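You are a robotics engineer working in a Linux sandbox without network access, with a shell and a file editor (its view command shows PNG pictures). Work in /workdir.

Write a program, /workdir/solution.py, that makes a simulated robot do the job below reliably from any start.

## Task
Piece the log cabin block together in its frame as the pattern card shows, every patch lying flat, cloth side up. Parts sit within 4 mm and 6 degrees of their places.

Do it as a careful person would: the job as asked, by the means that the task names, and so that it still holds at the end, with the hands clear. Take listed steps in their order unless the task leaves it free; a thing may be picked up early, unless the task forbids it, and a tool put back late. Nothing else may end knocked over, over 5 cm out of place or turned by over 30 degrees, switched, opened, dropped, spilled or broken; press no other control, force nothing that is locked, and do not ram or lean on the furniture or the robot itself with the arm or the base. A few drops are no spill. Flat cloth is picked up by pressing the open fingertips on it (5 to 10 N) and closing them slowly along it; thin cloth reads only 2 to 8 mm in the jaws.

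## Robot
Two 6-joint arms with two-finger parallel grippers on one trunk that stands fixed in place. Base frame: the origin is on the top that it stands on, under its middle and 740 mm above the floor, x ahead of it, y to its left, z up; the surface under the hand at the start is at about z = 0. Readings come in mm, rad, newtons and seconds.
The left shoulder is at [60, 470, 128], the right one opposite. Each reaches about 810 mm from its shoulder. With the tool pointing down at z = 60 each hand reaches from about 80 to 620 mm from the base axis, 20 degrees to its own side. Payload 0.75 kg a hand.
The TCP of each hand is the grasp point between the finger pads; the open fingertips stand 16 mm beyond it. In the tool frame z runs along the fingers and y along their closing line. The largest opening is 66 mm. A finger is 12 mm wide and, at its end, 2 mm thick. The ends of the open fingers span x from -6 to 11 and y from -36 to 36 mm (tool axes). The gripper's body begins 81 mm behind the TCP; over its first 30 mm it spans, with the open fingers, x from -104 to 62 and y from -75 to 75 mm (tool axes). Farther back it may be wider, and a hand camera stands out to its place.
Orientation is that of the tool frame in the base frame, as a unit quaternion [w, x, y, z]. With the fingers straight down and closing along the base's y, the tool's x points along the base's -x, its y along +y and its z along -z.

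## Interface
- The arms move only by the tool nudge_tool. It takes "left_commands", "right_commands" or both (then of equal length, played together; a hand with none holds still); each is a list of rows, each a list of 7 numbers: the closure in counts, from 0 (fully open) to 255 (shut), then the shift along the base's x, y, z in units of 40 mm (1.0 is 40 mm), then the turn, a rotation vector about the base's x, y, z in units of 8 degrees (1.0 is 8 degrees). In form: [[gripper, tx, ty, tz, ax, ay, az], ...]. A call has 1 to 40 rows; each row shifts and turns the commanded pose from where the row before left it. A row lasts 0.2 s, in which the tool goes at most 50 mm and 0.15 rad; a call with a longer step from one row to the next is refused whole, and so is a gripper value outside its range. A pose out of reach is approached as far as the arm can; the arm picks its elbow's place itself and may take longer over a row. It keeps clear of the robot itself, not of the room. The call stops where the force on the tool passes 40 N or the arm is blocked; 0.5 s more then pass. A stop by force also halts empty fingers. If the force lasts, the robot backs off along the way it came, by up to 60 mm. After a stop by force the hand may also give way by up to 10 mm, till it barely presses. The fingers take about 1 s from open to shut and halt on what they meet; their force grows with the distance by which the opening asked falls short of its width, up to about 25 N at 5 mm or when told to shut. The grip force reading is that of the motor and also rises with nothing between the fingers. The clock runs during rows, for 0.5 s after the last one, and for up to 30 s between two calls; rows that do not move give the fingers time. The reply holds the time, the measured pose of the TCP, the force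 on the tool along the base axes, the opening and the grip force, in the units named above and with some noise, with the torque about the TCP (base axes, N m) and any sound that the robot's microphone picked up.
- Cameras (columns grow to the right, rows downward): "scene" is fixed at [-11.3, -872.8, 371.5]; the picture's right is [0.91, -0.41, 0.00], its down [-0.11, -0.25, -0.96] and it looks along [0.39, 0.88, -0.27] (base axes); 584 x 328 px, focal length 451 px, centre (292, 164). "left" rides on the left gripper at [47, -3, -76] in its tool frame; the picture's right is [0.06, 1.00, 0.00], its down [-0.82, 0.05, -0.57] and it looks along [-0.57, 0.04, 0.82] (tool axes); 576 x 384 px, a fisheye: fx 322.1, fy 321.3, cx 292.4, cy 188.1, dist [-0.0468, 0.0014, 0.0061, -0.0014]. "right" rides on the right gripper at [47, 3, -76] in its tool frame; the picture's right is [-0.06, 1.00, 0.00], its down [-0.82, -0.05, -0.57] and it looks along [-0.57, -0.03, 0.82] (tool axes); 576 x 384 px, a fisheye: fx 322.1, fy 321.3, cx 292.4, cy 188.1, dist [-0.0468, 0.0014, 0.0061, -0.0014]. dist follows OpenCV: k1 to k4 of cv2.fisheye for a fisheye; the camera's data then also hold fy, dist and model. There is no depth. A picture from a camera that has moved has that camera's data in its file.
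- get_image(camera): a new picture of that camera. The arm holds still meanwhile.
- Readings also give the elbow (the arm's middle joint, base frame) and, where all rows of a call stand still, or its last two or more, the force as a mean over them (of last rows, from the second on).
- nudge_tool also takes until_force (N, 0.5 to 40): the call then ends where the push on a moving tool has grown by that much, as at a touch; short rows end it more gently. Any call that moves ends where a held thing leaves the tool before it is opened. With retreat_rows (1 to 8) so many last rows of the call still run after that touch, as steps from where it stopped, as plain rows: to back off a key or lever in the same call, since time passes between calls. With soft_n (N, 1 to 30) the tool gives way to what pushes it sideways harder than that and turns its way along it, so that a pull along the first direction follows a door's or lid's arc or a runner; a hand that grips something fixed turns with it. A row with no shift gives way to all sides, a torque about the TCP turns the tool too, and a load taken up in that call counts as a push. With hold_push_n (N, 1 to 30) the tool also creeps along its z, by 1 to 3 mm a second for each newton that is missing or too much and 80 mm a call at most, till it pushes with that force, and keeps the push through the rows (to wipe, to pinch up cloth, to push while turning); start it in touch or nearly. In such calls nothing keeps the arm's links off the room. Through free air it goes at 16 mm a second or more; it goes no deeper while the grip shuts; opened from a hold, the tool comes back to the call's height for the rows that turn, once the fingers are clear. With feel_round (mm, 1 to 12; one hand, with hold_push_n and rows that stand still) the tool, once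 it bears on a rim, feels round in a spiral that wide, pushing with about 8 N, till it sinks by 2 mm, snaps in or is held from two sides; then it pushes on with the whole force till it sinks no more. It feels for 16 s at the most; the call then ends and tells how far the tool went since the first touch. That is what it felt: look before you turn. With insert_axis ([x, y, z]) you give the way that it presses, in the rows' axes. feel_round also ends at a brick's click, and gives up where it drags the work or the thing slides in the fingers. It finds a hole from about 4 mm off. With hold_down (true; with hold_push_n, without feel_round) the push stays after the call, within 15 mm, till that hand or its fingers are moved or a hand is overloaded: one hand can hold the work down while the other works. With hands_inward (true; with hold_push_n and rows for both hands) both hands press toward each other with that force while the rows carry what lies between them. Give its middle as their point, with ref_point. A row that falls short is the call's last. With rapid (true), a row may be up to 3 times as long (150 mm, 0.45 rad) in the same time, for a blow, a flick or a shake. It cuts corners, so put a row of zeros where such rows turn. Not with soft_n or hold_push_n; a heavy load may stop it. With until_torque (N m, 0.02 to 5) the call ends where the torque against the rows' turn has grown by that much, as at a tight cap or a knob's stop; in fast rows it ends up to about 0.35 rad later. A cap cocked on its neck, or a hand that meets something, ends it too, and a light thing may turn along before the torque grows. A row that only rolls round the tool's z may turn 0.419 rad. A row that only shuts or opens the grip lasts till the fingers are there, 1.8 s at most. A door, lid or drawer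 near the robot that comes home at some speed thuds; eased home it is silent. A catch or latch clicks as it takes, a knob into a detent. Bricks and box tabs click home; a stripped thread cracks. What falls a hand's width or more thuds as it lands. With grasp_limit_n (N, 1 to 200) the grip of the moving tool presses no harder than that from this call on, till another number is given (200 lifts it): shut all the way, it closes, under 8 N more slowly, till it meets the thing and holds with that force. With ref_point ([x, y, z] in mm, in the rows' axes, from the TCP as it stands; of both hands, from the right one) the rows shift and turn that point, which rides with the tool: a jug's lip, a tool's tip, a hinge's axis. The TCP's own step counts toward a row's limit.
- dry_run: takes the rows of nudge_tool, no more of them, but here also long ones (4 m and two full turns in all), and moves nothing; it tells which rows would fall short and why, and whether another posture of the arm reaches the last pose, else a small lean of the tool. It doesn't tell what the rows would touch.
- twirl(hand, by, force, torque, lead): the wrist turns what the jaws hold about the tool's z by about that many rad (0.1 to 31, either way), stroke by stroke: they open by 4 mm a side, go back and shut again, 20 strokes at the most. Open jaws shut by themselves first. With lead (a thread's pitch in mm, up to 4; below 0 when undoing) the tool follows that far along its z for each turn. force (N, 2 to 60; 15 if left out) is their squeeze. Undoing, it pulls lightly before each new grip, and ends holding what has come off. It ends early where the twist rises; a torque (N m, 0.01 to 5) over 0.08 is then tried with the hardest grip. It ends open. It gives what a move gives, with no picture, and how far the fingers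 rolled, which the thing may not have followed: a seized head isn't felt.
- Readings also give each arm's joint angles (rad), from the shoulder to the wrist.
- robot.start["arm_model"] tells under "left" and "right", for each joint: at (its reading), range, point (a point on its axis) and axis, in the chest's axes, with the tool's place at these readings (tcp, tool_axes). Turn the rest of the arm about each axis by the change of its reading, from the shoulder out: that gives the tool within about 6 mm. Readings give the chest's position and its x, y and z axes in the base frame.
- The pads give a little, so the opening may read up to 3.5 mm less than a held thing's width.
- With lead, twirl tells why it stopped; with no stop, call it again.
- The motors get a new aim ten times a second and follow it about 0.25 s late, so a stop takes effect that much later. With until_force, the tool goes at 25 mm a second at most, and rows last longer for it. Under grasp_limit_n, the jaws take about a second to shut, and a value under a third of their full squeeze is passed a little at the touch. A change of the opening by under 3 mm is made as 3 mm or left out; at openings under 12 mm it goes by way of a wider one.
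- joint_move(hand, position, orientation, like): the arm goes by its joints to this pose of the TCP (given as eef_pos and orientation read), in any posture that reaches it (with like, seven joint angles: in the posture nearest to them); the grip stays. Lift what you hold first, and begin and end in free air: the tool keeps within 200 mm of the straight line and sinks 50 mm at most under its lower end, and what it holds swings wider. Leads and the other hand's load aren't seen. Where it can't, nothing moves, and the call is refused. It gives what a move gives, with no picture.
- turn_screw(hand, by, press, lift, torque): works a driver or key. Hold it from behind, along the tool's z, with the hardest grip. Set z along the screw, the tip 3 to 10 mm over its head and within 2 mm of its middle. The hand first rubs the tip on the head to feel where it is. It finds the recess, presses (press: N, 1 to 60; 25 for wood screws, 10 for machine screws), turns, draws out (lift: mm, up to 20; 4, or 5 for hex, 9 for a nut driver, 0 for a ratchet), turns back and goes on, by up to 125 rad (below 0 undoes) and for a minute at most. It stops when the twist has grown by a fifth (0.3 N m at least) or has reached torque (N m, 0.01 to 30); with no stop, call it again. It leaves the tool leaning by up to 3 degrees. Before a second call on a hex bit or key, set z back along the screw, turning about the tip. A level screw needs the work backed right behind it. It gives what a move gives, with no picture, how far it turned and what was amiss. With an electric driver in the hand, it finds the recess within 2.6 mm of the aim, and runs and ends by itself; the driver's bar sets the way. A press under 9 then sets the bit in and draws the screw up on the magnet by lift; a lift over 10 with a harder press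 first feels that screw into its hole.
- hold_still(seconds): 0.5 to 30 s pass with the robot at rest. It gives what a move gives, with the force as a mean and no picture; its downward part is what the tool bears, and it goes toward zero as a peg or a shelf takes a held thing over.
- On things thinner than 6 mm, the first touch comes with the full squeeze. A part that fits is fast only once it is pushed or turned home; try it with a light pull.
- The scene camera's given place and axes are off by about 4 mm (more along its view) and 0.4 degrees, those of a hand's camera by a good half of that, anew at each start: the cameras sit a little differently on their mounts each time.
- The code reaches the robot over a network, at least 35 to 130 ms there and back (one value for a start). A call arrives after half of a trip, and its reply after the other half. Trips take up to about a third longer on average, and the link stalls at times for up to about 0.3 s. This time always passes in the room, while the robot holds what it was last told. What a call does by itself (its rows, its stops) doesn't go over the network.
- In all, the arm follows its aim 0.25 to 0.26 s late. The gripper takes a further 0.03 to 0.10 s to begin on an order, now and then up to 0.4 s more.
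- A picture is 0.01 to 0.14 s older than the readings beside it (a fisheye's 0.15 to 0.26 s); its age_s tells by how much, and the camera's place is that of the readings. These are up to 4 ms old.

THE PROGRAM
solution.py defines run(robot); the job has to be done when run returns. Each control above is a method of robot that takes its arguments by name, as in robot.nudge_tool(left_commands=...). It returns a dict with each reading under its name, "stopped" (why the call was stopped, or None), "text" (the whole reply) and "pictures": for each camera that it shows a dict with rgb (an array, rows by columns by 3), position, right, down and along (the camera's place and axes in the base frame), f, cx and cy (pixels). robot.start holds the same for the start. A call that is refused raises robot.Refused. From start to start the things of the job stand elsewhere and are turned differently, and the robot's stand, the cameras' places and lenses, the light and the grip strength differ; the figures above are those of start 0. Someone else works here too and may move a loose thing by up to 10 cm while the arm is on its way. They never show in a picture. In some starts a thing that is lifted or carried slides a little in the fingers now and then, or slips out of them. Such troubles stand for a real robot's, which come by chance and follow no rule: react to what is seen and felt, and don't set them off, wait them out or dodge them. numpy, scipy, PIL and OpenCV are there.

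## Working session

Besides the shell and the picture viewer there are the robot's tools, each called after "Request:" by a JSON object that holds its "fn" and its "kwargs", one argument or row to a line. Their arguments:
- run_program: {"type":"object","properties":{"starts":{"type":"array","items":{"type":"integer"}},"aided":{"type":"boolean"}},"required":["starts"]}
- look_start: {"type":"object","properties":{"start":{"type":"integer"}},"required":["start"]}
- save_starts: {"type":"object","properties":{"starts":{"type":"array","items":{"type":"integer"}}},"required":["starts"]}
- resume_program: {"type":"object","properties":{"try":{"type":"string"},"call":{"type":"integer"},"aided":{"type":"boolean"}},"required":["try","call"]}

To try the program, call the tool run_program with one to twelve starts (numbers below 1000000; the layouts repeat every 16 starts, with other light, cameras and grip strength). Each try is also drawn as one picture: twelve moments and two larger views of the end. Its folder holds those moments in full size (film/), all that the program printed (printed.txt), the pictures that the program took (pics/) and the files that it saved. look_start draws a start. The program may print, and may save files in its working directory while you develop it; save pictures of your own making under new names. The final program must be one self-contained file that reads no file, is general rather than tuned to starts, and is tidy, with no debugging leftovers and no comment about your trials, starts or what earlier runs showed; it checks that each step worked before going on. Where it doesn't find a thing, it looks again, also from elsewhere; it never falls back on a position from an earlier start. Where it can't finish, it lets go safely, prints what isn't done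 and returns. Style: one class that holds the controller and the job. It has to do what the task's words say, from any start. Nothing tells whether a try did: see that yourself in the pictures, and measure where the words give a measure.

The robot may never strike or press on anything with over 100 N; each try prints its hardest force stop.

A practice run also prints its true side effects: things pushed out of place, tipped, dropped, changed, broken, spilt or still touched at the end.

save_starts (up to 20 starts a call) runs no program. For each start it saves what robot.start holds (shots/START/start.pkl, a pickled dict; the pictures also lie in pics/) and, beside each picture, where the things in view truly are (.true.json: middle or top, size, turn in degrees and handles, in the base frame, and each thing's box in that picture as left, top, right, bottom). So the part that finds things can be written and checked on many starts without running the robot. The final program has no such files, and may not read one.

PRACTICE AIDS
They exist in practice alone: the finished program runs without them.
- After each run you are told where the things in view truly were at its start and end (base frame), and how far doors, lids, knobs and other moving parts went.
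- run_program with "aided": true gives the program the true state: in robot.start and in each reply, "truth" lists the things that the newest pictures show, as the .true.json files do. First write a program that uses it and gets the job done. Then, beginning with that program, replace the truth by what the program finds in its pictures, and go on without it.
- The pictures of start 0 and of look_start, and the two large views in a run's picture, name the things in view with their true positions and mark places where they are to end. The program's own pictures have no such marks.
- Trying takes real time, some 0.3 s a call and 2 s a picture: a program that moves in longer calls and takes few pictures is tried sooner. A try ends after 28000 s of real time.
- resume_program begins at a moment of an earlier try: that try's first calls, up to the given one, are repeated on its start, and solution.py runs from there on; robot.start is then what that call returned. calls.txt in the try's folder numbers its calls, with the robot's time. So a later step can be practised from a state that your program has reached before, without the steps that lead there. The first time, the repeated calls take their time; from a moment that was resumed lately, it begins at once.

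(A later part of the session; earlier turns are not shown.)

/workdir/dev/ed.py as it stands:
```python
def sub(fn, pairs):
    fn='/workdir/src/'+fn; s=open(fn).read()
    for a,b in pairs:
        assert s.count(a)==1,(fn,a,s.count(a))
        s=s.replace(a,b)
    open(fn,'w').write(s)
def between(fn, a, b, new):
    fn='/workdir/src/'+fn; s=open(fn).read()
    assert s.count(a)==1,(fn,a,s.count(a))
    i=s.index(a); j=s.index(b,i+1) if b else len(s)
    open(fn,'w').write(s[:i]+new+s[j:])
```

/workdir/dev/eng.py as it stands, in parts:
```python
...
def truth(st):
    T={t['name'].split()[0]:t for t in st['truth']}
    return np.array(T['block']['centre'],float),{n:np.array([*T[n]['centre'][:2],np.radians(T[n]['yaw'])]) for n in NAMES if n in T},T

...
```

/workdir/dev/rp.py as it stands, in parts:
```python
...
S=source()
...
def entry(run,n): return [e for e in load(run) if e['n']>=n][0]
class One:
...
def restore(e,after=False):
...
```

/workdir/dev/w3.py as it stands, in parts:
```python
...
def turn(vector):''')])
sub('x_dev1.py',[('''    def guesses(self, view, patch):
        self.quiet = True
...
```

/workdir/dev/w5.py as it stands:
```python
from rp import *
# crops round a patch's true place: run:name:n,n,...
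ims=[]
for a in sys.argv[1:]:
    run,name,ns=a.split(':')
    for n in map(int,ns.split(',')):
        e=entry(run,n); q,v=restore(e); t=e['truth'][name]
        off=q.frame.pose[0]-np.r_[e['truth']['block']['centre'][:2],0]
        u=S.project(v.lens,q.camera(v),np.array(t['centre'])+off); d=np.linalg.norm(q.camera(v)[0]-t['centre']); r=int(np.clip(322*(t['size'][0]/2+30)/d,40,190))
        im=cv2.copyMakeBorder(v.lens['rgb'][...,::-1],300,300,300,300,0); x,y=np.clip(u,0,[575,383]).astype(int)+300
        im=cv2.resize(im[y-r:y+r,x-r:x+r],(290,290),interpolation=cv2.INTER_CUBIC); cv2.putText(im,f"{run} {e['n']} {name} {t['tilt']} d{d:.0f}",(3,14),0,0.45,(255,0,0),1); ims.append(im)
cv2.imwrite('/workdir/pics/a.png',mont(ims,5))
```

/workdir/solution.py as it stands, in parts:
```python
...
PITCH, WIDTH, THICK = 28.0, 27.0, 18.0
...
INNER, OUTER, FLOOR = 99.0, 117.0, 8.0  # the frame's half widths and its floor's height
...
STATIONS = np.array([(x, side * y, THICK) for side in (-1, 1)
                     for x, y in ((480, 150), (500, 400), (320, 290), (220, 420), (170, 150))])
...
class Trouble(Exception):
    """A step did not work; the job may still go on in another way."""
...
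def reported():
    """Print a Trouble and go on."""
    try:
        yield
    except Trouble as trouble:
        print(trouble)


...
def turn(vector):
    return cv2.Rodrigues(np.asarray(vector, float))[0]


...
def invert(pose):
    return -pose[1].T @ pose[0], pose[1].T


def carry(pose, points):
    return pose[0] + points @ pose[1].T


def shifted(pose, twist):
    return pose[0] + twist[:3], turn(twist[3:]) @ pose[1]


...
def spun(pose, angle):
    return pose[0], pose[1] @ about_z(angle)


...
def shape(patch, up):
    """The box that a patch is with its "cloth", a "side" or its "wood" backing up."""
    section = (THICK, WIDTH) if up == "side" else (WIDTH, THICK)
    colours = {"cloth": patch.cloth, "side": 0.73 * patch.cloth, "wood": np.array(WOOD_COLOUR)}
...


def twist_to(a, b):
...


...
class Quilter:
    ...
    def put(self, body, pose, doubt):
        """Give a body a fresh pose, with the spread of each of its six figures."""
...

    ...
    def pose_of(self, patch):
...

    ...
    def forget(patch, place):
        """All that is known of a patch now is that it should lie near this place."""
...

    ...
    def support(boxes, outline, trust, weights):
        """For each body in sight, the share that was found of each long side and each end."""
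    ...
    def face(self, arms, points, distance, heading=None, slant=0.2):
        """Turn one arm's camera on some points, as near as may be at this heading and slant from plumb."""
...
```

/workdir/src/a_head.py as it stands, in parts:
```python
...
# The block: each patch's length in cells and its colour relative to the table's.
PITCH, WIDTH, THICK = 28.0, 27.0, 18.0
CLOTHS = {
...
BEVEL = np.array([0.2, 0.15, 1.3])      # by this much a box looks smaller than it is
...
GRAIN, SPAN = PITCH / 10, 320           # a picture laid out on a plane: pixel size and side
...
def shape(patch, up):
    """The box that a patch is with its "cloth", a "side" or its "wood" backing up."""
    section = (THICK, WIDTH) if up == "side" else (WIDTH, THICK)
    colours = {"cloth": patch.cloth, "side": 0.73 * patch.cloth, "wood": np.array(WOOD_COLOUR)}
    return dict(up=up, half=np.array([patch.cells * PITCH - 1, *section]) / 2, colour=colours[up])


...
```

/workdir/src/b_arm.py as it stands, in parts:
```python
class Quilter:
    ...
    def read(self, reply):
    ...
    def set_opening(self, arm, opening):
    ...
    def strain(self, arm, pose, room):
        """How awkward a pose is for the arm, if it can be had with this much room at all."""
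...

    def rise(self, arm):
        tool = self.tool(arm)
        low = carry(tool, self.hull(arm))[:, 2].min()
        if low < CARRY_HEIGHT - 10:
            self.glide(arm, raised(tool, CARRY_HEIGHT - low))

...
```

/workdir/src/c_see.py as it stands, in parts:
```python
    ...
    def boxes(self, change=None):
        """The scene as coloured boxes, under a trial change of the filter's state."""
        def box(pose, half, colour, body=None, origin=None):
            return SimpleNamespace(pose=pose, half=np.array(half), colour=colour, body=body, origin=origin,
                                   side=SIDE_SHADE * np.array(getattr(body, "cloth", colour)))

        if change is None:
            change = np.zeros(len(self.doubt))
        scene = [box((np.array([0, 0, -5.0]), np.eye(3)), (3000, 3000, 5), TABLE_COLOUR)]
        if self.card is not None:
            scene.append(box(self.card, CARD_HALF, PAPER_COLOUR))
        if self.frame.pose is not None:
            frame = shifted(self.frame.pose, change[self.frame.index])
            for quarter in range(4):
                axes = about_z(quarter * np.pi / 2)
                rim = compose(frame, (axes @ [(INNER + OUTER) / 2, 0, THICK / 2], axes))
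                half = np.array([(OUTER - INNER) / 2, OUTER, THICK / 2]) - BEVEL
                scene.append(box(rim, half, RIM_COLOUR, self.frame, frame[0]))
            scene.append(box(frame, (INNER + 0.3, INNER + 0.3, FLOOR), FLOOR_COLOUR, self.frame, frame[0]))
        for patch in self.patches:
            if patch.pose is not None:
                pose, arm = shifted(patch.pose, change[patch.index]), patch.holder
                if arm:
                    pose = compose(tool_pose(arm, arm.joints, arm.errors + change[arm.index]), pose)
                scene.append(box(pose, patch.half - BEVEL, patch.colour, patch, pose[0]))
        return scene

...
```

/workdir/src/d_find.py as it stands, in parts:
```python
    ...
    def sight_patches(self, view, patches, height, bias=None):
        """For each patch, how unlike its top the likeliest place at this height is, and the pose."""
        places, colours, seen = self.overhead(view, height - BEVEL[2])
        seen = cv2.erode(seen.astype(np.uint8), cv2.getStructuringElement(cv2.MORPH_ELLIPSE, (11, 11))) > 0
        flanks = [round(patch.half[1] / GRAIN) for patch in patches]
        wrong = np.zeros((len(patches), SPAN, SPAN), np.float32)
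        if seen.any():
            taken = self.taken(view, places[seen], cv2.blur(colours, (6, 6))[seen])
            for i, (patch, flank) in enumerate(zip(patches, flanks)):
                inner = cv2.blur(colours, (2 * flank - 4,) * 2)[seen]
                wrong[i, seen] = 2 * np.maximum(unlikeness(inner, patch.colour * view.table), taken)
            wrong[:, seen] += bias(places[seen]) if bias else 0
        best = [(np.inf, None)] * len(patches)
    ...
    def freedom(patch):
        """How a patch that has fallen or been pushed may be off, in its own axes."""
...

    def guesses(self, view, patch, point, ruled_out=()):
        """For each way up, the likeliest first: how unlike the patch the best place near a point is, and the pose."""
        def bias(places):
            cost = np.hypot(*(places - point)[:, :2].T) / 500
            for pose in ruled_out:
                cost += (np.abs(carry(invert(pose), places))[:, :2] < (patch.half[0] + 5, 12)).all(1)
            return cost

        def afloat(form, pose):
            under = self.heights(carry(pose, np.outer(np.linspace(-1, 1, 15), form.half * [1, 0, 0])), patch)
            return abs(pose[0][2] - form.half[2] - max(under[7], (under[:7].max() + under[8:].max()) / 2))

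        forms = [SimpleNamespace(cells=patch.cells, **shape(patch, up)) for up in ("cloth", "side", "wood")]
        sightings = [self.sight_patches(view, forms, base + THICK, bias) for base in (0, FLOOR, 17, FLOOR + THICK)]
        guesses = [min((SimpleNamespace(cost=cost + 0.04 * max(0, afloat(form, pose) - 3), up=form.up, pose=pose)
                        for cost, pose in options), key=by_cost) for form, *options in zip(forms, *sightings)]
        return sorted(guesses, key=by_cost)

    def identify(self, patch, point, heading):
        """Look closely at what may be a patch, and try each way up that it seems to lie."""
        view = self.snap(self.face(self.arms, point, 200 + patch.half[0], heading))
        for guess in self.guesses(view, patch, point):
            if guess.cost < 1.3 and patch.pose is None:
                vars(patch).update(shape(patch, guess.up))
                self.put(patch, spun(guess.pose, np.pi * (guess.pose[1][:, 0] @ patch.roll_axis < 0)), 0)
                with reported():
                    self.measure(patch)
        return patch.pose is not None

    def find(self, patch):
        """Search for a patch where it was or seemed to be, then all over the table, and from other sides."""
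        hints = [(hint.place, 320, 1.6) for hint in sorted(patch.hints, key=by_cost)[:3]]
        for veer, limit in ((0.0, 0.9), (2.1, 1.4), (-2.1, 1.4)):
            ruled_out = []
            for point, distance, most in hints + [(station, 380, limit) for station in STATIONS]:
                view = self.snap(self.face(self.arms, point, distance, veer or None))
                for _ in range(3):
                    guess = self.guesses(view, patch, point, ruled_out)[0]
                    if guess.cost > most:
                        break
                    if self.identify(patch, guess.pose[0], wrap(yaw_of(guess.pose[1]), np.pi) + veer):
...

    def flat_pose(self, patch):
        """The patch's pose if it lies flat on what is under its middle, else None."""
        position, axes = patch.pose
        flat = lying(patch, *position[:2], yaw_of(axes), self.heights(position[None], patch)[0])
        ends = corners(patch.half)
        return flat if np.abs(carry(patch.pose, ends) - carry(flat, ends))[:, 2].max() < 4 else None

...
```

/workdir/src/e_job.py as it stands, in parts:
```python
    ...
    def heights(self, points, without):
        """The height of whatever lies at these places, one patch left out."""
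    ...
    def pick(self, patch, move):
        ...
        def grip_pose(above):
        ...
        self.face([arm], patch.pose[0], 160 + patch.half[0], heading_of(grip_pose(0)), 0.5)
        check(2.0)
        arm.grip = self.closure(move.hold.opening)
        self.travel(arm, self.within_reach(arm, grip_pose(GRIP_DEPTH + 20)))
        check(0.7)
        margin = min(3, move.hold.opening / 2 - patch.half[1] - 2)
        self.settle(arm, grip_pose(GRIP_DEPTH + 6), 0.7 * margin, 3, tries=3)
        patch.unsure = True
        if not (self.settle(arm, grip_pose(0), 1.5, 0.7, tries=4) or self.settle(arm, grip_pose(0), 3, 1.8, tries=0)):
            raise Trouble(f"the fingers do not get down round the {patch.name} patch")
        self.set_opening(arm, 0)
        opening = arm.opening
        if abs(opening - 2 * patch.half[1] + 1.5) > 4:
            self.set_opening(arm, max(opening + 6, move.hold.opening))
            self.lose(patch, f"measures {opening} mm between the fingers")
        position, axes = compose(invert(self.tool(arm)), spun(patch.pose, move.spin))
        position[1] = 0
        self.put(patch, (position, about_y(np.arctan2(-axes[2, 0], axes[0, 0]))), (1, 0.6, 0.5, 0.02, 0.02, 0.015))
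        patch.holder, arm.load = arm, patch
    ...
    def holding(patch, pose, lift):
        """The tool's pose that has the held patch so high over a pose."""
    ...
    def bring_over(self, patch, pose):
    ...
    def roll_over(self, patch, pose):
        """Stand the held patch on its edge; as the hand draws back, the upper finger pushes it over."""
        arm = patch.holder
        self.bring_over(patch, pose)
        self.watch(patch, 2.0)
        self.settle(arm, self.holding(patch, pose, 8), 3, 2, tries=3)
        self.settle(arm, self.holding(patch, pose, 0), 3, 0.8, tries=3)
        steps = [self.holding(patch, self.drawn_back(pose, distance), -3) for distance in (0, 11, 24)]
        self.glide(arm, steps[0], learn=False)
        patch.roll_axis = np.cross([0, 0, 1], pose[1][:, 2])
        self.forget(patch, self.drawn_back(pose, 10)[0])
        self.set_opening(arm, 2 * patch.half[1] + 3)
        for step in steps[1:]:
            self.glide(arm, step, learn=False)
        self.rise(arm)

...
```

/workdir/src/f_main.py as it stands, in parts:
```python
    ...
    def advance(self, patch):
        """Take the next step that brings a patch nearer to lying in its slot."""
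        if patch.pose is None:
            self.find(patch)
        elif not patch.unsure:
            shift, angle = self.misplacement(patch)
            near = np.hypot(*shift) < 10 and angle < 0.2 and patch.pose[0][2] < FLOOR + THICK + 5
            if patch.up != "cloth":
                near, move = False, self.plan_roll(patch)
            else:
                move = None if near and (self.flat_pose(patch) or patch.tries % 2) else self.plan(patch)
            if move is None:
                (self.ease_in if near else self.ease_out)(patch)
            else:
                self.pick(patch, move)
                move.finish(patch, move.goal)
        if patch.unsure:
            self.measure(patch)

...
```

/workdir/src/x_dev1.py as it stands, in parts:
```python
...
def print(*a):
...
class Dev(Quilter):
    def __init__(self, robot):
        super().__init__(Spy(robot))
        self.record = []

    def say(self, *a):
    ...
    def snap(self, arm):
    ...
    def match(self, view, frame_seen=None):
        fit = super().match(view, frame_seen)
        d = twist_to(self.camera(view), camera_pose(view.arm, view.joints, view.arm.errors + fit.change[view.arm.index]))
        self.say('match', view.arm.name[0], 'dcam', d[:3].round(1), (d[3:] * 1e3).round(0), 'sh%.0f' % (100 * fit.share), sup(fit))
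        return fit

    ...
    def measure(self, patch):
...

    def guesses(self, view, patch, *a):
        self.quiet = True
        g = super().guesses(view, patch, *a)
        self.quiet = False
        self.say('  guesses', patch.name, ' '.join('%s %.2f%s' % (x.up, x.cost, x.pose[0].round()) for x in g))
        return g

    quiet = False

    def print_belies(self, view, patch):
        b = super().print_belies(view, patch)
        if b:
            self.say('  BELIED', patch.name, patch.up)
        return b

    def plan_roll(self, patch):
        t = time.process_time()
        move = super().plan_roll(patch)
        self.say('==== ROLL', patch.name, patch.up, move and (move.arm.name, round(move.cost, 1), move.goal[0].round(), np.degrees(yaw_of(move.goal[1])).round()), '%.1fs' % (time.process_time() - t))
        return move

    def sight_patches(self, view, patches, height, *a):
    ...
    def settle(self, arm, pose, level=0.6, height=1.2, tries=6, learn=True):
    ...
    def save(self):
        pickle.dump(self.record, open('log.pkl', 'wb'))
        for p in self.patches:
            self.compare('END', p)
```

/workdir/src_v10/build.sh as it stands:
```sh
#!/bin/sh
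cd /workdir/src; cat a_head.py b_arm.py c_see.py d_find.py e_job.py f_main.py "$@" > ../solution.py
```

```bash
cd /workdir; cp -r src src_v11; cd dev; cat > y2.py <<'EOF'
from ed import *
between('d_find.py','    def guesses(self','    def flat_pose(self','''    def guesses(self, view, patch, point, ruled_out=()):
        """For each way up, the likeliest first: how unlike the patch the best place near a point is, and the pose."""
        def bias(places):
            cost = np.hypot(*(places - point)[:, :2].T) / 500
            for pose in ruled_out:
                cost += (np.abs(carry(invert(pose), places))[:, :2] < (patch.half[0] + 5, 12)).all(1)
            return cost

        def afloat(form, pose):
            under = self.heights(carry(pose, np.outer(np.linspace(-1, 1, 15), form.half * [1, 0, 0])), patch)
            return abs(pose[0][2] - form.half[2] - max(under[7], (under[:7].max() + under[8:].max()) / 2))

        forms = [SimpleNamespace(cells=patch.cells, **shape(patch, up)) for up in ("cloth", "side", "wood")]
        sightings = [self.sight_patches(view, forms, base + THICK, bias) for base in (0, FLOOR, 17, FLOOR + THICK)]
        guesses = [min((SimpleNamespace(cost=cost + 0.04 * max(0, afloat(form, pose) - 3), up=form.up, pose=pose)
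                        for cost, pose in options), key=by_cost) for form, *options in zip(forms, *sightings)]
        return sorted(guesses, key=by_cost)

    def try_out(self, patch, guess, views):
        """Fit a guess to several views, and add to its cost what speaks against it there."""
        vars(patch).update(shape(patch, guess.up))
        self.put(patch, guess.pose, self.freedom(patch))
        shares = []
        for view in views:
            fit = self.match(view)
            patch.pose = shifted(patch.pose, fit.change[patch.index])
            self.doubt[patch.index, patch.index] = fit.doubt[patch.index, patch.index]
            shares += [share for share in fit.support.get(patch.name, []) if share is not None]
        bottom = carry(patch.pose, np.array(list(itertools.product(np.linspace(-1, 1, 9), (-1, 0, 1), (-1,))))
                       * (patch.half - [4, 4, 0]))
        gap = np.quantile(bottom[:, 2] - self.heights(bottom, patch), 0.1)
        belied = np.mean([self.print_belies(view, patch) for view in views])
        guess.cost = 0.3 * guess.cost + 1 - sum(shares) / max(len(shares), 6) + 0.02 * max(0, abs(gap) - 3) + 0.3 * belied
        guess.pose, patch.pose = patch.pose, None
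        guess.shares, guess.gap, guess.belied = shares, gap, belied  # DEV
        return guess

    def identify(self, patch, point, veer):
        """Look at a place from three sides, and take up the guess that these views bear out best."""
        views = [self.snap(self.face(self.arms, point, 220 + patch.half[0], veer + step, 0.35)) for step in (-2.1, 0, 2.1)]
        trials = []
        for view in views:
            guesses = self.guesses(view, patch, point)
            guesses += self.guesses(view, patch, point, [guesses[0].pose])
            trials += [self.try_out(patch, guess, views) for guess in guesses if guess.cost < 1.4]
            views = views[1:] + views[:1]
        best = min(trials, key=by_cost, default=None)
        if best and best.cost < 0.7:
            vars(patch).update(shape(patch, best.up))
            self.put(patch, spun(best.pose, np.pi * (best.pose[1][:, 0] @ patch.roll_axis < 0)), 0)
            with reported():
                self.measure(patch)
        return patch.pose is not None

    def find(self, patch):
        """Search for a patch where it was or seemed to be, then all over the table, and from other sides."""
        for veer, limit in ((0.0, 0.9), (1.0, 1.4)):
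            for hint in sorted(patch.hints, key=by_cost)[:2]:
                if self.identify(patch, hint.place, veer):
                    return
            for station in STATIONS:
                view = self.snap(self.face(self.arms, station, 380, 2 * veer or None))
                guess = self.guesses(view, patch, station)[0]
                if guess.cost < limit and self.identify(patch, guess.pose[0], veer):
                    return
        patch.tries += 8
        raise Trouble(f"the {patch.name} patch is not found")

''')
sub('b_arm.py',[('''    def rise(self, arm):''','''    def land(self, arm, pose, level):
        """Settle at a pose from above; if something keeps the hand off it, that is Trouble."""
        if not (self.settle(arm, pose, level, 0.7, tries=3) or self.settle(arm, pose, 2 * level, 2, tries=1)):
            raise Trouble(f"the {arm.name} hand does not get down to {pose[0].round()}")

    def rise(self, arm):''')])
sub('e_job.py',[('''        if not (self.settle(arm, grip_pose(0), 1.5, 0.7, tries=4) or self.settle(arm, grip_pose(0), 3, 1.8, tries=0)):
            raise Trouble(f"the fingers do not get down round the {patch.name} patch")
''','''        self.land(arm, grip_pose(0), 1.5)
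'''),('''        self.settle(arm, self.holding(patch, pose, 0), 3, 0.8, tries=3)
''','''        self.land(arm, self.holding(patch, pose, 0), 3)
''')])
sub('f_main.py',[('''        if patch.unsure:
            self.measure(patch)''','''        if patch.unsure and patch.pose is not None:
            self.measure(patch)''')])
sub('x_dev1.py',[('''    quiet = False
''','''    quiet = False

    def try_out(self, patch, guess, views):
        self.hush, c = True, guess.cost
        g = super().try_out(patch, guess, views)
        self.hush = False
        t = self.robot.truth.get(patch.name)
        self.say('  trial', 'T' if t and np.linalg.norm(g.pose[0] - t['centre']) < 12 else ' ', '%-5s %.2f -> %.2f' % (g.up, c, g.cost), g.pose[0].round(), 'tilt %.0f' % np.degrees(np.arccos(g.pose[1][2, 2])), ''.join(str(min(9, int(s * 10))) for s in g.shares), 'gap %.0f bel %.1f' % (g.gap, g.belied))
        return g

    def identify(self, patch, point, veer):
        self.say('IDENTIFY', patch.name, point.round(), veer)
        self.idents.append((self.robot.n, patch.name, point))
        return super().identify(patch, point, veer)

    hush = False
'''),('''        self.record = []
''','''        self.record, self.idents = [], []
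'''),('''        self.say('match', view''','''        if not self.hush: self.say('match', view'''),
('''        pickle.dump(self.record, open('log.pkl', 'wb'))
''','''        pickle.dump(self.record, open('log.pkl', 'wb'))
        pickle.dump(self.idents, open('idents.pkl', 'wb'))
''')])
EOF
python3 y2.py
cat > ../src/x_run6.py <<'EOF'


class Drop(Dev):
    """lets patches fall on the way, to practise the recovery"""
    armed = None

    def __init__(self, robot):
        super().__init__(robot)
        self.rng = np.random.default_rng(int(abs(robot.start['left_eef_pos'][0] * 1000 + robot.start['left_contact_force'][0] * 100)))
        self.dropped = set()

    def lay(self, patch, goal):
        if patch.name not in self.dropped and self.rng.random() < 0.5 and self.robot.t < 1800:
            self.dropped.add(patch.name)
            arm = patch.holder
            here = self.pose_of(patch)
            f = min(1, self.rng.uniform(0.4, 1.1))
            t = twist_to(here, goal) * f
            pose = shifted(here, t)
            roll = self.rng.uniform(-0.7, 0.7) * (self.rng.random() < 0.4)
            pose = pose[0], pose[1] @ turn([roll, self.rng.uniform(-0.15, 0.15), 0])
            if self.strain(arm, self.holding(patch, pose, 40), 10) < np.inf:
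                self.bring_over(patch, pose)
                self.say('DROP', patch.name, self.pose_of(patch)[0].round(), 'roll %.0f' % np.degrees(roll))
                place = self.pose_of(patch)[0]
                self.forget(patch, place)
                self.set_opening(arm, 50)
                raise Trouble('dropped ' + patch.name)
        super().lay(patch, goal)


def run(robot):
    q = Drop(robot)
    try:
        q.run()
    except Exception:
        print(traceback.format_exc())
    finally:
        q.save()
EOF
cd ../src; ./build.sh x_dev1.py x_run6.py; python3 -c "import ast;ast.parse(open('/workdir/solution.py').read())"; cd ../dev
cat > y3.py <<'EOF'
"""replay identify on recorded views: run:name:n,n,n"""
from rp import *
import time
def views_of(run,ns):
    es=[entry(run,n) for n in ns]; q,_=restore(es[-1]); vs=[]
    for e in es:
        arm=[a for a in q.arms if a.name==e['arm']][0]; a0=[a for a in e['state']['arms'] if a.name==e['arm']][0]
        arm.joints=a0.joints.copy(); arm.opening=a0.opening; q.robot=One(e); vs.append(q.snap(arm))
    return q,vs,es
def show(q,vs,es,name,point=None):
    p=q.P[name]; p.pose=None; t=es[-1]['truth'][name]; off=q.frame.pose[0]-np.r_[es[-1]['truth']['block']['centre'][:2],0]
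    true=np.array(t['centre'])+off; print(name,true.round(),t['yaw'],t['tilt']); point=true+[30,-15,0] if point is None else point
    T=[]; t0=time.time()
    for v in list(vs):
        G=q.guesses(v,p,point); G+=q.guesses(v,p,point,[G[0].pose])
        for g in G:
            if g.cost<1.4: g.c0=g.cost; T.append(q.try_out(p,g,vs))
        vs=vs[1:]+vs[:1]
    for g in sorted(T,key=S.by_cost)[:9]:
        print('   ','T' if np.linalg.norm(g.pose[0]-true)<10 else ' ','%-5s %.2f -> %.2f'%(g.up,g.c0,g.cost),g.pose[0].round(),'tilt %.0f'%np.degrees(np.arccos(g.pose[1][2,2])),''.join(str(min(9,int(s*10))) for s in g.shares),'gap %.0f bel %.1f'%(g.gap,g.belied))
    print('   %d trials %.0fs'%(len(T),time.time()-t0))
if __name__=='__main__':
    for a in sys.argv[1:]:
        run,name,ns=a.split(':'); show(*views_of(run,list(map(int,ns.split(',')))),name)
EOF
python3 y3.py 16.1:beige:173,176,178 16.1:beige:257,260,263 16.6:yellow:74,77,80 16.6:beige:109,112,115
```

```text
beige [412. -92.  27.] -84.0 7
    T cloth 0.62 -> 0.30 [413. -92.  26.] tilt 8 9988899879 gap 0 bel 0.0
      wood  0.47 -> 0.61 [ 450. -109.    7.] tilt 6 848783918489 gap -11 bel 0.0
      wood  0.37 -> 0.62 [ 448. -115.   12.] tilt 13 848985087307 gap -9 bel 0.0
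      wood  0.63 -> 0.64 [ 447. -110.    6.] tilt 1 75966787586 gap -12 bel 0.0
      cloth 0.47 -> 0.72 [ 442. -120.   28.] tilt 21 747864546466 gap 2 bel 0.7
      side  0.97 -> 0.73 [ 435. -120.   24.] tilt 10 669845883564 gap -8 bel 0.0
      side  0.55 -> 0.76 [ 445. -106.   18.] tilt 17 558285874474 gap -14 bel 0.0
      side  0.73 -> 0.83 [ 447. -107.   16.] tilt 12 859735836591 gap -15 bel 0.0
      side  0.50 -> 0.85 [ 450. -117.   17.] tilt 14 768984041384 gap -11 bel 0.3
   18 trials 18s
beige [409. -93.  27.] -84.0 7
      cloth 0.54 -> 0.62 [ 404. -104.   14.] tilt 16 628754744576 gap -6 bel 0.0
      wood  0.74 -> 0.65 [ 372. -103.   21.] tilt 3 528642736288 gap 0 bel 0.0
      cloth 0.79 -> 0.76 [ 378. -171.   12.] tilt 5 645861797179 gap -11 bel 0.0
      cloth 0.78 -> 0.78 [390. -88.  15.] tilt 7 546441466225 gap -3 bel 0.0
      wood  0.89 -> 0.80 [ 324. -108.   15.] tilt 6 75825425498 gap -8 bel 0.0
      wood  0.82 -> 0.84 [ 363. -110.   17.] tilt 4 617541574103 gap -4 bel 0.0
      wood  0.94 -> 0.84 [ 321. -108.   15.] tilt 6 64976571432 gap -9 bel 0.0
      wood  0.61 -> 0.90 [ 404. -104.   14.] tilt 16 628864754677 gap -5 bel 1.0
      side  0.91 -> 0.91 [ 383. -107.   23.] tilt 12 627653246374 gap -5 bel 0.3
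   18 trials 19s
yellow [501. 260.  14.] -32.0 90
    T side  0.55 -> 0.44 [502. 258.  14.] tilt 19 869884788088 gap -1 bel 0.0
    T side  0.36 -> 0.45 [506. 264.  13.] tilt 15 578946862559 gap -2 bel 0.0
    T side  0.63 -> 0.52 [502. 258.  14.] tilt 18 847870887287 gap -0 bel 0.0
    T side  1.36 -> 0.75 [506. 264.  13.] tilt 15 578946862559 gap -2 bel 0.0
    T wood  0.73 -> 0.88 [502. 256.  15.] tilt 9 064308351132 gap 4 bel 0.0
      wood  0.86 -> 0.91 [498. 252.   8.] tilt 46 621343544137 gap -6 bel 0.0
    T cloth 0.56 -> 1.04 [503. 263.  12.] tilt 35 477840043056 gap -2 bel 1.0
      cloth 0.56 -> 1.06 [508. 267.  19.] tilt 10 075306150745 gap 8 bel 0.7
      cloth 0.65 -> 1.09 [507. 270.  11.] tilt 16 073500150604 gap -1 bel 0.7
   13 trials 16s
beige [347. 177.  14.] 179.0 90
    T side  0.38 -> 0.25 [349. 179.  14.] tilt 1 979788998898 gap -0 bel 0.0
    T side  0.49 -> 0.28 [348. 179.  13.] tilt 0 889897978899 gap -0 bel 0.0
    T side  0.51 -> 0.32 [348. 179.  14.] tilt 3 869988989796 gap -0 bel 0.0
    T wood  0.37 -> 0.36 [348. 180.  15.] tilt 30 97584785888 gap 3 bel 0.0
      wood  0.89 -> 0.52 [293. -70.  22.] tilt 1 7592898 gap 1 bel 0.0
    T wood  0.56 -> 0.55 [350. 178.   8.] tilt 12 685895275526 gap -3 bel 0.0
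    T wood  0.54 -> 0.61 [351. 177.  10.] tilt 7 568275853363 gap -2 bel 0.0
    T cloth 0.35 -> 0.65 [348. 180.  16.] tilt 30 87584785788 gap 3 bel 1.0
      cloth 1.02 -> 0.83 [359. 196.   9.] tilt 27 824470756356 gap -6 bel 0.0
   18 trials 19s
```

```bash
cd /workdir/dev; python3 w5.py 16.6:yellow:74,77,80,82,90 16.6:beige:109,112,115 12.5:white:340,367
```

```text
(no output)
```

View /workdir/pics/a.png

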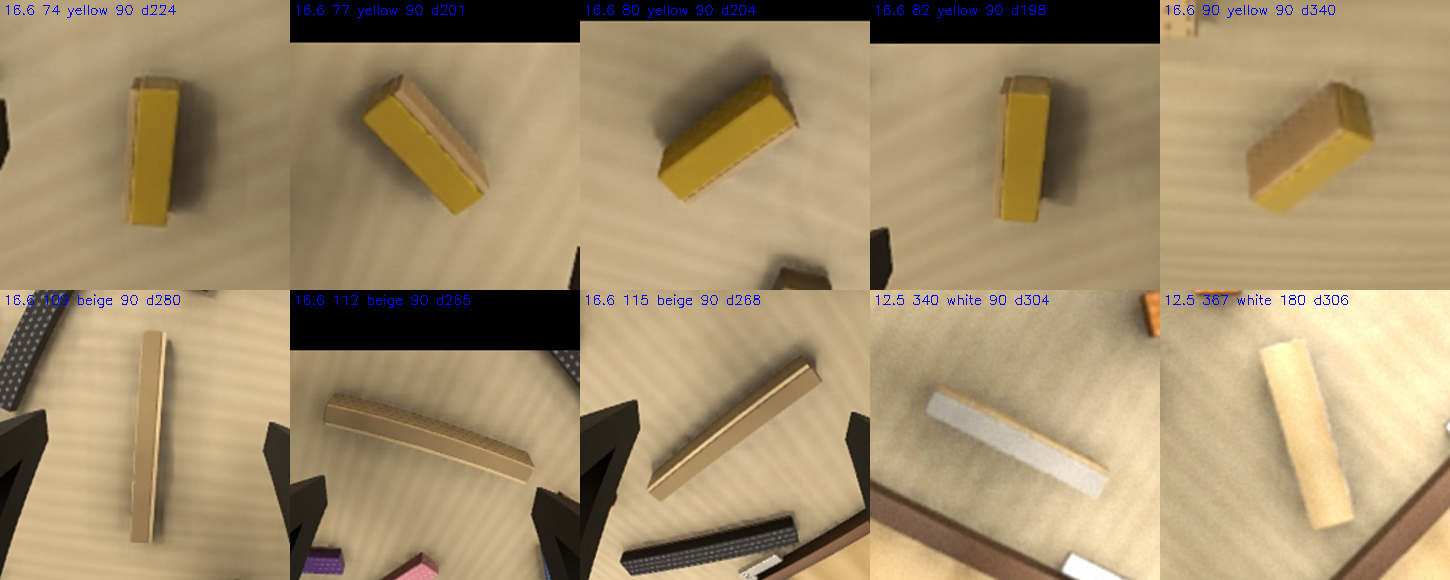

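```bash
cd /workdir/dev; cat > y2.py <<'EOF'
from ed import *
sub('a_head.py',[('''    return dict(up=up, half=np.array([patch.cells * PITCH - 1, *section]) / 2, colour=colours[up])''',
'''    return dict(up=up, half=np.array([patch.cells * PITCH - 1, *section]) / 2, colour=colours[up],
                bevel=BEVEL + [0, BACKING / 2 * (up == "side"), 0])'''),
('PITCH, WIDTH, THICK = 28.0, 27.0, 18.0','PITCH, WIDTH, THICK, BACKING = 28.0, 27.0, 18.0, 3.0')])
sub('c_see.py',[('patch.half - BEVEL, patch.colour','patch.half - patch.bevel, patch.colour')])
sub('d_find.py',[('round(patch.half[1] / GRAIN) for','round((patch.half - patch.bevel)[1] / GRAIN) for')])
EOF
python3 y2.py; python3 y3.py 16.6:yellow:74,77,80 16.6:beige:109,112,115; cd ../src; ./build.sh x_dev1.py x_run6.py
```

```text
yellow [501. 260.  14.] -32.0 90
    T side  0.36 -> 0.33 [504. 261.  14.] tilt 1 678988978479 gap 0 bel 0.0
    T side  0.55 -> 0.40 [504. 261.  14.] tilt 3 879784786779 gap 0 bel 0.0
    T side  0.63 -> 0.46 [506. 262.  14.] tilt 7 885945795887 gap -0 bel 0.0
    T side  1.36 -> 0.63 [504. 261.  14.] tilt 1 678988978479 gap 0 bel 0.0
    T wood  0.73 -> 0.88 [502. 256.  15.] tilt 9 064308351132 gap 4 bel 0.0
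      wood  0.86 -> 0.91 [498. 252.   8.] tilt 46 621343544137 gap -6 bel 0.0
    T cloth 0.56 -> 1.04 [503. 263.  12.] tilt 35 477840043056 gap -2 bel 1.0
      cloth 0.56 -> 1.06 [508. 267.  19.] tilt 10 075306150745 gap 8 bel 0.7
      cloth 0.65 -> 1.09 [507. 270.  11.] tilt 16 073500150604 gap -1 bel 0.7
   13 trials 16s
beige [347. 177.  14.] 179.0 90
    T side  0.38 -> 0.26 [349. 178.  14.] tilt 4 979788998998 gap 0 bel 0.0
    T side  0.49 -> 0.28 [348. 178.  14.] tilt 1 899896968999 gap -0 bel 0.0
    T side  0.51 -> 0.29 [348. 178.  14.] tilt 2 899989989696 gap -0 bel 0.0
    T wood  0.37 -> 0.36 [348. 180.  15.] tilt 30 97584785888 gap 3 bel 0.0
      wood  0.89 -> 0.52 [293. -70.  22.] tilt 2 7593898 gap 1 bel 0.0
    T wood  0.56 -> 0.54 [351. 178.   9.] tilt 12 685895276526 gap -2 bel 0.0
    T cloth 0.35 -> 0.65 [348. 180.  16.] tilt 30 87584785788 gap 3 bel 1.0
    T wood  0.54 -> 0.76 [351. 177.   7.] tilt 8 568283854350 gap -10 bel 0.0
      cloth 1.02 -> 0.83 [359. 196.   9.] tilt 27 824460756356 gap -5 bel 0.0
   18 trials 19s
```

Request:
{"fn": "run_program", "kwargs": {
  "starts": [2,3,6],
  "aided": true
}}

```text
start 2: the program ran to its end; ended at 2941 s after 1404 calls; force stops 0; side effects: none; picture: runs/017_start2/film.png
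truly, at the start (base frame, mm): red patch square middle [386.0, 418.0, 9.0], turned 39.0 degrees; cream patch square middle [299.0, -179.0, 9.0], turned 119.0 degrees; yellow patch strip middle [591.0, 325.0, 9.0], turned 85.0 degrees; green patch strip middle [517.0, -371.0, 9.0], turned 89.0 degrees; teal patch strip middle [460.0, -395.0, 9.0], turned 95.0 degrees; pink patch strip middle [423.0, 282.0, 9.0], turned 155.0 degrees; white patch strip middle [140.0, -99.0, 9.0], turned -81.0 degrees; blue patch strip middle [217.0, 229.0, 9.0], turned 12.0 degrees; purple patch strip middle [263.0, 397.0, 9.0], turned -137.0 degrees; orange patch strip middle [276.0, -322.0, 9.0], turned -103.0 degrees; beige patch strip middle [231.0, 299.0, 9.0], turned -4.0 degrees; brown patch strip middle [429.0, -260.0, 9.0], turned 170.0 degrees; black patch strip middle [394.0, 197.0, 9.0], turned 1.0 degrees; block frame middle [360.0, 5.0, 9.0], turned -90.0 degrees; pattern card middle [687.0, -35.0, 133.0], turned -96.0 degrees
truly, at the end (base frame, mm): red patch square middle [362.0, 3.0, 17.0], turned 0.0 degrees; cream patch square middle [360.0, -25.0, 17.0], turned 180.0 degrees; yellow patch strip middle [391.0, -11.0, 17.0], turned -90.0 degrees; green patch strip middle [376.0, 33.0, 17.0], turned 0.0 degrees; teal patch strip middle [331.0, 3.0, 17.0], turned 90.0 degrees; pink patch strip middle [363.0, -53.0, 17.0], turned 0.0 degrees; white patch strip middle [419.0, -11.0, 17.0], turned 90.0 degrees; blue patch strip middle [374.0, 60.0, 17.0], turned 0.0 degrees; purple patch strip middle [303.0, 3.0, 17.0], turned 90.0 degrees; orange patch strip middle [361.0, -81.0, 17.0], turned -180.0 degrees; beige patch strip middle [446.0, -10.0, 17.0], turned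 90.0 degrees; brown patch strip middle [375.0, 90.0, 17.0], turned 0.0 degrees; black patch strip middle [276.0, 5.0, 17.0], turned -90.0 degrees
dropped black
the black patch is not where it should be
the black patch is not where it should be
the black patch is not where it should be
dropped beige
dropped purple
the blue patch is not where it was
dropped green
dropped cream
dropped red
the red patch is not where it was
the red patch is not where it was
The block is pieced together.

start 3: the program ran to its end; ended at 3277 s after 1034 calls; force stops 0; side effects: none; picture: runs/017_start3/film.png
truly, at the start (base frame, mm): red patch square middle [494.0, 200.0, 9.0], turned 127.0 degrees; cream patch square middle [520.0, -125.0, 9.0], turned -100.0 degrees; yellow patch strip middle [474.0, 410.0, 9.0], turned -58.0 degrees; green patch strip middle [616.0, -313.0, 9.0], turned -59.0 degrees; teal patch strip middle [516.0, -241.0, 9.0], turned 92.0 degrees; pink patch strip middle [158.0, 53.0, 9.0], turned 84.0 degrees; white patch strip middle [114.0, -55.0, 9.0], turned -164.0 degrees; blue patch strip middle [150.0, 286.0, 9.0], turned 99.0 degrees; purple patch strip middle [313.0, 432.0, 9.0], turned -93.0 degrees; orange patch strip middle [334.0, -378.0, 9.0], turned 177.0 degrees; beige patch strip middle [438.0, 281.0, 9.0], turned 12.0 degrees; brown patch strip middle [396.0, -254.0, 9.0], turned -66.0 degrees; black patch strip middle [338.0, 191.0, 9.0], turned 2.0 degrees; block frame middle [360.0, 5.0, 9.0], turned -90.0 degrees; pattern card middle [655.0, -23.0, 133.0], turned -92.0 degrees
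truly, at the end (base frame, mm): red patch square middle [494.0, 200.0, 9.0], turned 127.0 degrees; cream patch square middle [520.0, -125.0, 9.0], turned -100.0 degrees; yellow patch strip middle [474.0, 410.0, 9.0], turned -58.0 degrees; green patch strip middle [604.0, -316.0, 9.0], turned -58.0 degrees; teal patch strip middle [330.0, 4.0, 17.0], turned 90.0 degrees; pink patch strip middle [360.0, -52.0, 17.0], turned 0.0 degrees; white patch strip middle [418.0, -9.0, 17.0], turned 90.0 degrees; blue patch strip middle [373.0, 61.0, 17.0], turned 179.0 degrees; purple patch strip middle [302.0, 5.0, 17.0], turned -90.0 degrees; orange patch strip middle [361.0, -79.0, 17.0], turned 180.0 degrees; beige patch strip middle [445.0, -9.0, 17.0], turned 90.0 degrees; brown patch strip middle [375.0, 91.0, 17.0], turned 0.0 degrees; black patch strip middle [275.0, 7.0, 17.0], turned -90.0 degrees
rm cannot reach [627. -35.  83.]
the right arm cannot reach [627. -35.  83.]
the right arm cannot reach [627. -35.  83.]
the right arm cannot reach [627. -35.  83.]
the right arm cannot reach [627. -35.  83.]
the right arm cannot reach [627. -35.  83.]
the right arm cannot reach [627. -35.  83.]
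the right arm cannot reach [627. -35.  83.]
the right arm cannot reach [627. -35.  83.]
the right arm cannot reach [627. -35.  83.]
the right arm cannot reach [627. -35.  83.]
the right arm cannot reach [627. -35.  83.]
the right arm cannot reach [627. -35.  83.]
the right arm cannot reach [627. -35.  83.]
the right arm cannot reach [627. -35.  83.]
the right arm cannot reach [627. -35.  83.]
the right arm cannot reach [627. -35.  83.]
the right arm cannot reach [627. -35.  83.]
the right arm cannot reach [627. -35.  83.]
the right arm cannot reach [627. -35.  83.]
the right arm cannot reach [627. -35.  83.]
the right arm cannot reach [627. -35.  83.]
the right arm cannot reach [627. -35.  83.]
the right arm cannot reach [627. -35.  83.]
the right arm cannot reach [627. -35.  83.]
the right arm cannot reach [627. -35.  83.]
the right arm cannot reach [627. -35.  83.]
the right arm cannot reach [627. -35.  83.]
the right arm cannot reach [627. -35.  83.]
the right arm cannot reach [627. -35.  83.]
the right arm cannot reach [627. -35.  83.]
the right arm cannot reach [627. -35.  83.]
the right arm cannot reach [627. -35.  83.]
the right arm cannot reach [627. -35.  83.]
the right arm cannot reach [627. -35.  83.]
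the right arm cannot reach [627. -35.  83.]
the right arm cannot reach [627. -35.  83.]
the right arm cannot reach [627. -35.  83.]
the right arm cannot reach [627. -35.  83.]
the right arm cannot reach [627. -35.  83.]
the right arm cannot reach [627. -35.  83.]
the right arm cannot reach [627. -35.  83.]
the right arm cannot reach [627. -35.  83.]
the right arm cannot reach [627. -35.  83.]
the right arm cannot reach [627. -35.  83.]
the right arm cannot reach [627. -35.  83.]
the right arm cannot reach [627. -35.  83.]
the right arm cannot reach [627. -35.  83.]
the right arm cannot reach [627. -35.  83.]
the right arm cannot reach [627. -35.  83.]
the right arm cannot reach [627. -35.  83.]
the right arm cannot reach [627. -35.  83.]
the right arm cannot reach [627. -35.  83.]
the right arm cannot reach [655. -89. 138.]
the right arm cannot reach [627. -35.  83.]
the right arm cannot reach [627. -35.  83.]
Not in place: red, cream, yellow, green, brown

start 6: the program ran to its end; ended at 2511 s after 1251 calls; force stops 6, the hardest at 48 N; side effects: none; picture: runs/017_start6/film.png
truly, at the start (base frame, mm): red patch square middle [203.0, 210.0, 9.0], turned 79.0 degrees; cream patch square middle [223.0, -501.0, 9.0], turned 148.0 degrees; yellow patch strip middle [551.0, 283.0, 9.0], turned -79.0 degrees; green patch strip middle [558.0, -345.0, 9.0], turned -168.0 degrees; teal patch strip middle [384.0, -400.0, 9.0], turned 124.0 degrees; pink patch strip middle [318.0, 358.0, 9.0], turned 62.0 degrees; white patch strip middle [237.0, -381.0, 9.0], turned 172.0 degrees; blue patch strip middle [151.0, 296.0, 9.0], turned 130.0 degrees; purple patch strip middle [455.0, 371.0, 9.0], turned 17.0 degrees; orange patch strip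 middle [309.0, -260.0, 9.0], turned -3.0 degrees; beige patch strip middle [354.0, 196.0, 9.0], turned -177.0 degrees; brown patch strip middle [407.0, -311.0, 9.0], turned 2.0 degrees; black patch strip middle [231.0, 93.0, 9.0], turned -23.0 degrees; block frame middle [360.0, -95.0, 9.0], turned -90.0 degrees; pattern card middle [637.0, -49.0, 133.0], turned -102.0 degrees
truly, at the end (base frame, mm): red patch square middle [363.0, -94.0, 17.0], turned -90.0 degrees; cream patch square middle [362.0, -123.0, 17.0], turned -90.0 degrees; yellow patch strip middle [391.0, -108.0, 17.0], turned -90.0 degrees; green patch strip middle [377.0, -64.0, 17.0], turned -180.0 degrees; teal patch strip middle [335.0, -93.0, 17.0], turned -90.0 degrees; pink patch strip middle [362.0, -152.0, 17.0], turned -180.0 degrees; white patch strip middle [419.0, -109.0, 17.0], turned -90.0 degrees; blue patch strip middle [377.0, -36.0, 17.0], turned 0.0 degrees; purple patch strip middle [306.0, -93.0, 17.0], turned 90.0 degrees; orange patch strip middle [363.0, -179.0, 17.0], turned 0.0 degrees; beige patch strip middle [446.0, -109.0, 17.0], turned 90.0 degrees; brown patch strip middle [376.0, -9.0, 17.0], turned 180.0 degrees; black patch strip middle [279.0, -95.0, 17.0], turned -90.0 degrees; peg board middle [335.0, 830.0, 12.0], turned -90.0 degrees
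dropped black
dropped brown
dropped orange
dropped blue
the blue patch is not where it was
dropped white
dropped pink
the right arm stopped in row 3 (right hand): the force on the tool passed its limit at 48 N (the readings are from after the stop); the commanded pose is now the measured one
the right arm stopped in row 3 (right hand): the force on the tool passed its limit at 46 N (the readings are from after the stop); the commanded pose is now the measured one
the right arm stopped in row 3 (right hand): the force on the tool passed its limit at 44 N (the readings are from after the stop); the commanded pose is now the measured one
the right arm stopped in row 3 (right hand): the force on the tool passed its limit at 40 N (the readings are from after the stop); the commanded pose is now the measured one
the right arm stopped in row 3 (right hand): the force on the tool passed its limit at 42 N (the readings are from after the stop); the commanded pose is now the measured one
the right arm stopped in row 3 (right hand): the force on the tool passed its limit at 41 N (the readings are from after the stop); the commanded pose is now the measured one
the pink patch is not where it was
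Not in place: brown
```

```bash
cd /workdir/runs; f() { grep -v -e '  travel' -e '  settle' -e '  glide' -e ' match ' -e '  guesses' -e '  sight' $1 | cut -c1-200; }; f 017_start2/say.txt | awk '/trial/{ if ($0 ~ /-> 0\.[0-5]/) print; next} {print}' | grep -v WATCH | head -150
```

```text
[32 #13]   card 0.22 hidden 0.05 [594.61 -21.04  -0.14] True
[32 #13]   card 0.14 hidden 0.04 [588.61 -24.04  -0.07] True
[36 #15]   card 0.20 hidden 0.00 [594.61 -21.04  -0.14] True
[36 #15]   card 0.13 hidden 0.00 [582.61 -24.04  -0.07] True
[104 #45] IDENTIFY beige [231. 297.   9.] 0.0
[122 #51]   trial T cloth 0.36 -> 0.22 [230. 299.   8.] tilt 1 8889988 gap -2 bel 0.0
[122 #51]   BELIED beige wood
[122 #51]   BELIED beige wood
[122 #51]   BELIED beige wood
[122 #51]   trial T wood  0.58 -> 0.58 [229. 299.   7.] tilt 1 88988989988 gap -3 bel 1.0
[122 #51]   BELIED beige side
[122 #51]   BELIED beige side
[122 #51]   BELIED beige wood
[122 #51]   BELIED beige wood
[122 #51]   BELIED beige wood
[122 #51]   trial T cloth 0.25 -> 0.17 [230. 299.   7.] tilt 2 89999989 gap -2 bel 0.0
[122 #51]   BELIED beige wood
[122 #51]   BELIED beige wood
[122 #51]   BELIED beige wood
[122 #51]   trial T wood  0.45 -> 0.54 [230. 299.   7.] tilt 2 89999888998 gap -3 bel 1.0
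[122 #51]   BELIED beige side
[122 #51]   BELIED beige side
[122 #51]   BELIED beige side
[122 #51]   BELIED beige side
[122 #51]   BELIED beige side
[122 #51]   BELIED beige side
[122 #51]   trial T cloth 0.41 -> 0.24 [228. 299.   7.] tilt 3 99889889 gap -3 bel 0.0
[122 #51]   BELIED beige wood
[122 #51]   BELIED beige wood
[122 #51]   BELIED beige wood
[122 #51]   BELIED beige side
[122 #51]   BELIED beige side
[122 #51]   BELIED beige side
[122 #51]   BELIED beige side
[122 #51]   BELIED beige side
[122 #51]   BELIED beige side
[122 #51]   BELIED beige wood
[122 #51]   BELIED beige wood
[122 #51]   BELIED beige wood
[152 #55] MEASURED beige cloth est [229.6 299.1   8.9] yaw 176.2 tilt 0.0 | true [231.0, 299.0, 9.0] -4.0 tilt 0 err [-1.4  0.1 -0.1]
[152 #55] FOUND beige cloth est [229.6 299.1   8.9] yaw 176.2 tilt 0.0 | true [231.0, 299.0, 9.0] -4.0 tilt 0 err [-1.4  0.1 -0.1]
[152 #55] ==== black left cost 0.0 lay lean 0 [ 4.   0.  16.7] 46.0 [275.   4.  17.] 0.3s
[171 #64] DROP black [295.  40.  72.] roll -0
PRINT dropped black
[172 #65] IDENTIFY black [295.  40.  72.] 0.0
[187 #71]   BELIED black side
[187 #71]   BELIED black side
[187 #71]   BELIED black side
[187 #71]   BELIED black wood
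[187 #71]   BELIED black wood
[187 #71]   BELIED black side
[187 #71]   BELIED black side
[187 #71]   BELIED black side
[187 #71]   BELIED black side
[187 #71]   BELIED black side
[187 #71]   BELIED black side
[187 #71]   BELIED black side
[187 #71]   BELIED black side
[187 #71]   BELIED black side
[215 #75]   BELIED black side
[220 #77]   BELIED black side
[227 #79]   BELIED black side
[227 #79] MEASURED black unknown {'name': 'black patch strip', 'centre': [301.0, 38.0, 28.0], 'size': [195.0, 27.0, 18.0], 'yaw': -54.0, 'tilt': 85, 'foot_top_z': [8.0, 48.0]}
PRINT the black patch is not where it should be
[233 #81] IDENTIFY black [437.   7.  17.] 0.0
[250 #87]   BELIED black wood
[250 #87]   BELIED black side
[250 #87]   BELIED black side
[250 #87]   BELIED black side
[250 #87]   BELIED black side
[250 #87]   BELIED black side
[250 #87]   BELIED black side
[319 #107] IDENTIFY black [292.  45.  30.] 0.0
[337 #113]   BELIED black side
[337 #113]   BELIED black side
[337 #113]   BELIED black side
[337 #113]   BELIED black wood
[337 #113]   BELIED black wood
[337 #113]   BELIED black wood
[337 #113]   BELIED black wood
[337 #113]   BELIED black side
[337 #113]   BELIED black side
[337 #113]   BELIED black side
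[337 #113]   BELIED black side
[337 #113]   BELIED black side
[337 #113]   BELIED black side
[337 #113]   BELIED black side
[337 #113]   BELIED black side
[337 #113]   BELIED black side
[337 #113]   trial T side  0.34 -> 0.59 [298.  37.  28.] tilt 11 87887878788 gap 1 bel 1.0
[337 #113]   BELIED black wood
[337 #113]   BELIED black side
[337 #113]   BELIED black side
[337 #113]   BELIED black side
[365 #117]   BELIED black side
[370 #119]   BELIED black side
[377 #121]   BELIED black side
[377 #121] MEASURED black unknown {'name': 'black patch strip', 'centre': [301.0, 38.0, 28.0], 'size': [195.0, 27.0, 18.0], 'yaw': -54.0, 'tilt': 85, 'foot_top_z': [8.0, 48.0]}
PRINT the black patch is not where it should be
[377 #121] IDENTIFY black [298.  37.  28.] 1.0
[400 #128]   BELIED black side
[400 #128]   BELIED black side
[400 #128]   BELIED black side
[400 #128]   BELIED black wood
[400 #128]   BELIED black wood
[400 #128]   BELIED black side
[400 #128]   BELIED black side
[400 #128]   BELIED black side
[400 #128]   BELIED black side
[400 #128]   BELIED black side
[400 #128]   BELIED black side
[400 #128]   BELIED black wood
[400 #128]   BELIED black wood
[400 #128]   BELIED black wood
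[400 #128]   BELIED black side
[400 #128]   BELIED black side
[400 #128]   BELIED black side
[400 #128]   BELIED black side
[400 #128]   BELIED black side
[400 #128]   BELIED black side
[425 #131]   BELIED black side
[430 #133]   BELIED black side
[438 #135]   BELIED black side
[438 #135] MEASURED black unknown {'name': 'black patch strip', 'centre': [301.0, 38.0, 28.0], 'size': [195.0, 27.0, 18.0], 'yaw': -54.0, 'tilt': 85, 'foot_top_z': [8.0, 48.0]}
PRINT the black patch is not where it should be
[448 #138] IDENTIFY black [443.  -3.  17.] 1.0
[471 #144]   trial T side  1.13 -> 0.58 [297.  36.  27.] tilt 15 8887877846 gap 0 bel 0.0
[471 #144]   trial T side  1.13 -> 0.58 [297.  36.  27.] tilt 15 8887877846 gap 0 bel 0.0
[471 #144]   BELIED black wood
[471 #144]   BELIED black wood
[495 #149] MEASURED black side est [297.7  36.1  28.2] yaw 126.1 tilt 12.3 | true [301.0, 38.0, 28.0] -54.0 tilt 85 err [-3.3 -1.9  0.2]
[495 #149] FOUND black side est [297.7  36.1  28.2] yaw 126.1 tilt 12.3 | true [301.0, 38.0, 28.0] -54.0 tilt 85 err [-3.3 -1.9  0.2]
[495 #149] ==== ROLL black side ('left', np.float64(0.8), array([350., 251.,  15.]), np.float64(-90.0)) 0.9s
[526 #167] IDENTIFY black [360. 251.  15.] 0.0
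[541 #173]   trial T cloth 0.18 -> 0.21 [352. 251.   9.] tilt 9 78988887898 gap -1 bel 0.0
[541 #173]   BELIED black side
[541 #173]   BELIED black side
[541 #173]   BELIED black side
[541 #173]   BELIED black wood
[541 #173]   trial T cloth 1.18 -> 0.51 [352. 251.   9.] tilt 9 78988887898 gap -1 bel 0.0
[541 #173]   BELIED black wood
[541 #173]   trial T cloth 0.82 -> 0.41 [352. 251.  10.] tilt 15 86878987888 gap -1 bel 0.0
[541 #173]   BELIED black side
[541 #173]   BELIED black side
[541 #173]   BELIED black side
[541 #173]   trial T cloth 0.16 -> 0.20 [352. 251.   9.] tilt 9 78986888878 gap -1 bel 0.0
[541 #173]   BELIED black side
[541 #173]   BELIED black side
[541 #173]   BELIED black side
[541 #173]   trial T cloth 1.16 -> 0.50 [352. 251.   9.] tilt 9 78986888878 gap -1 bel 0.0
```

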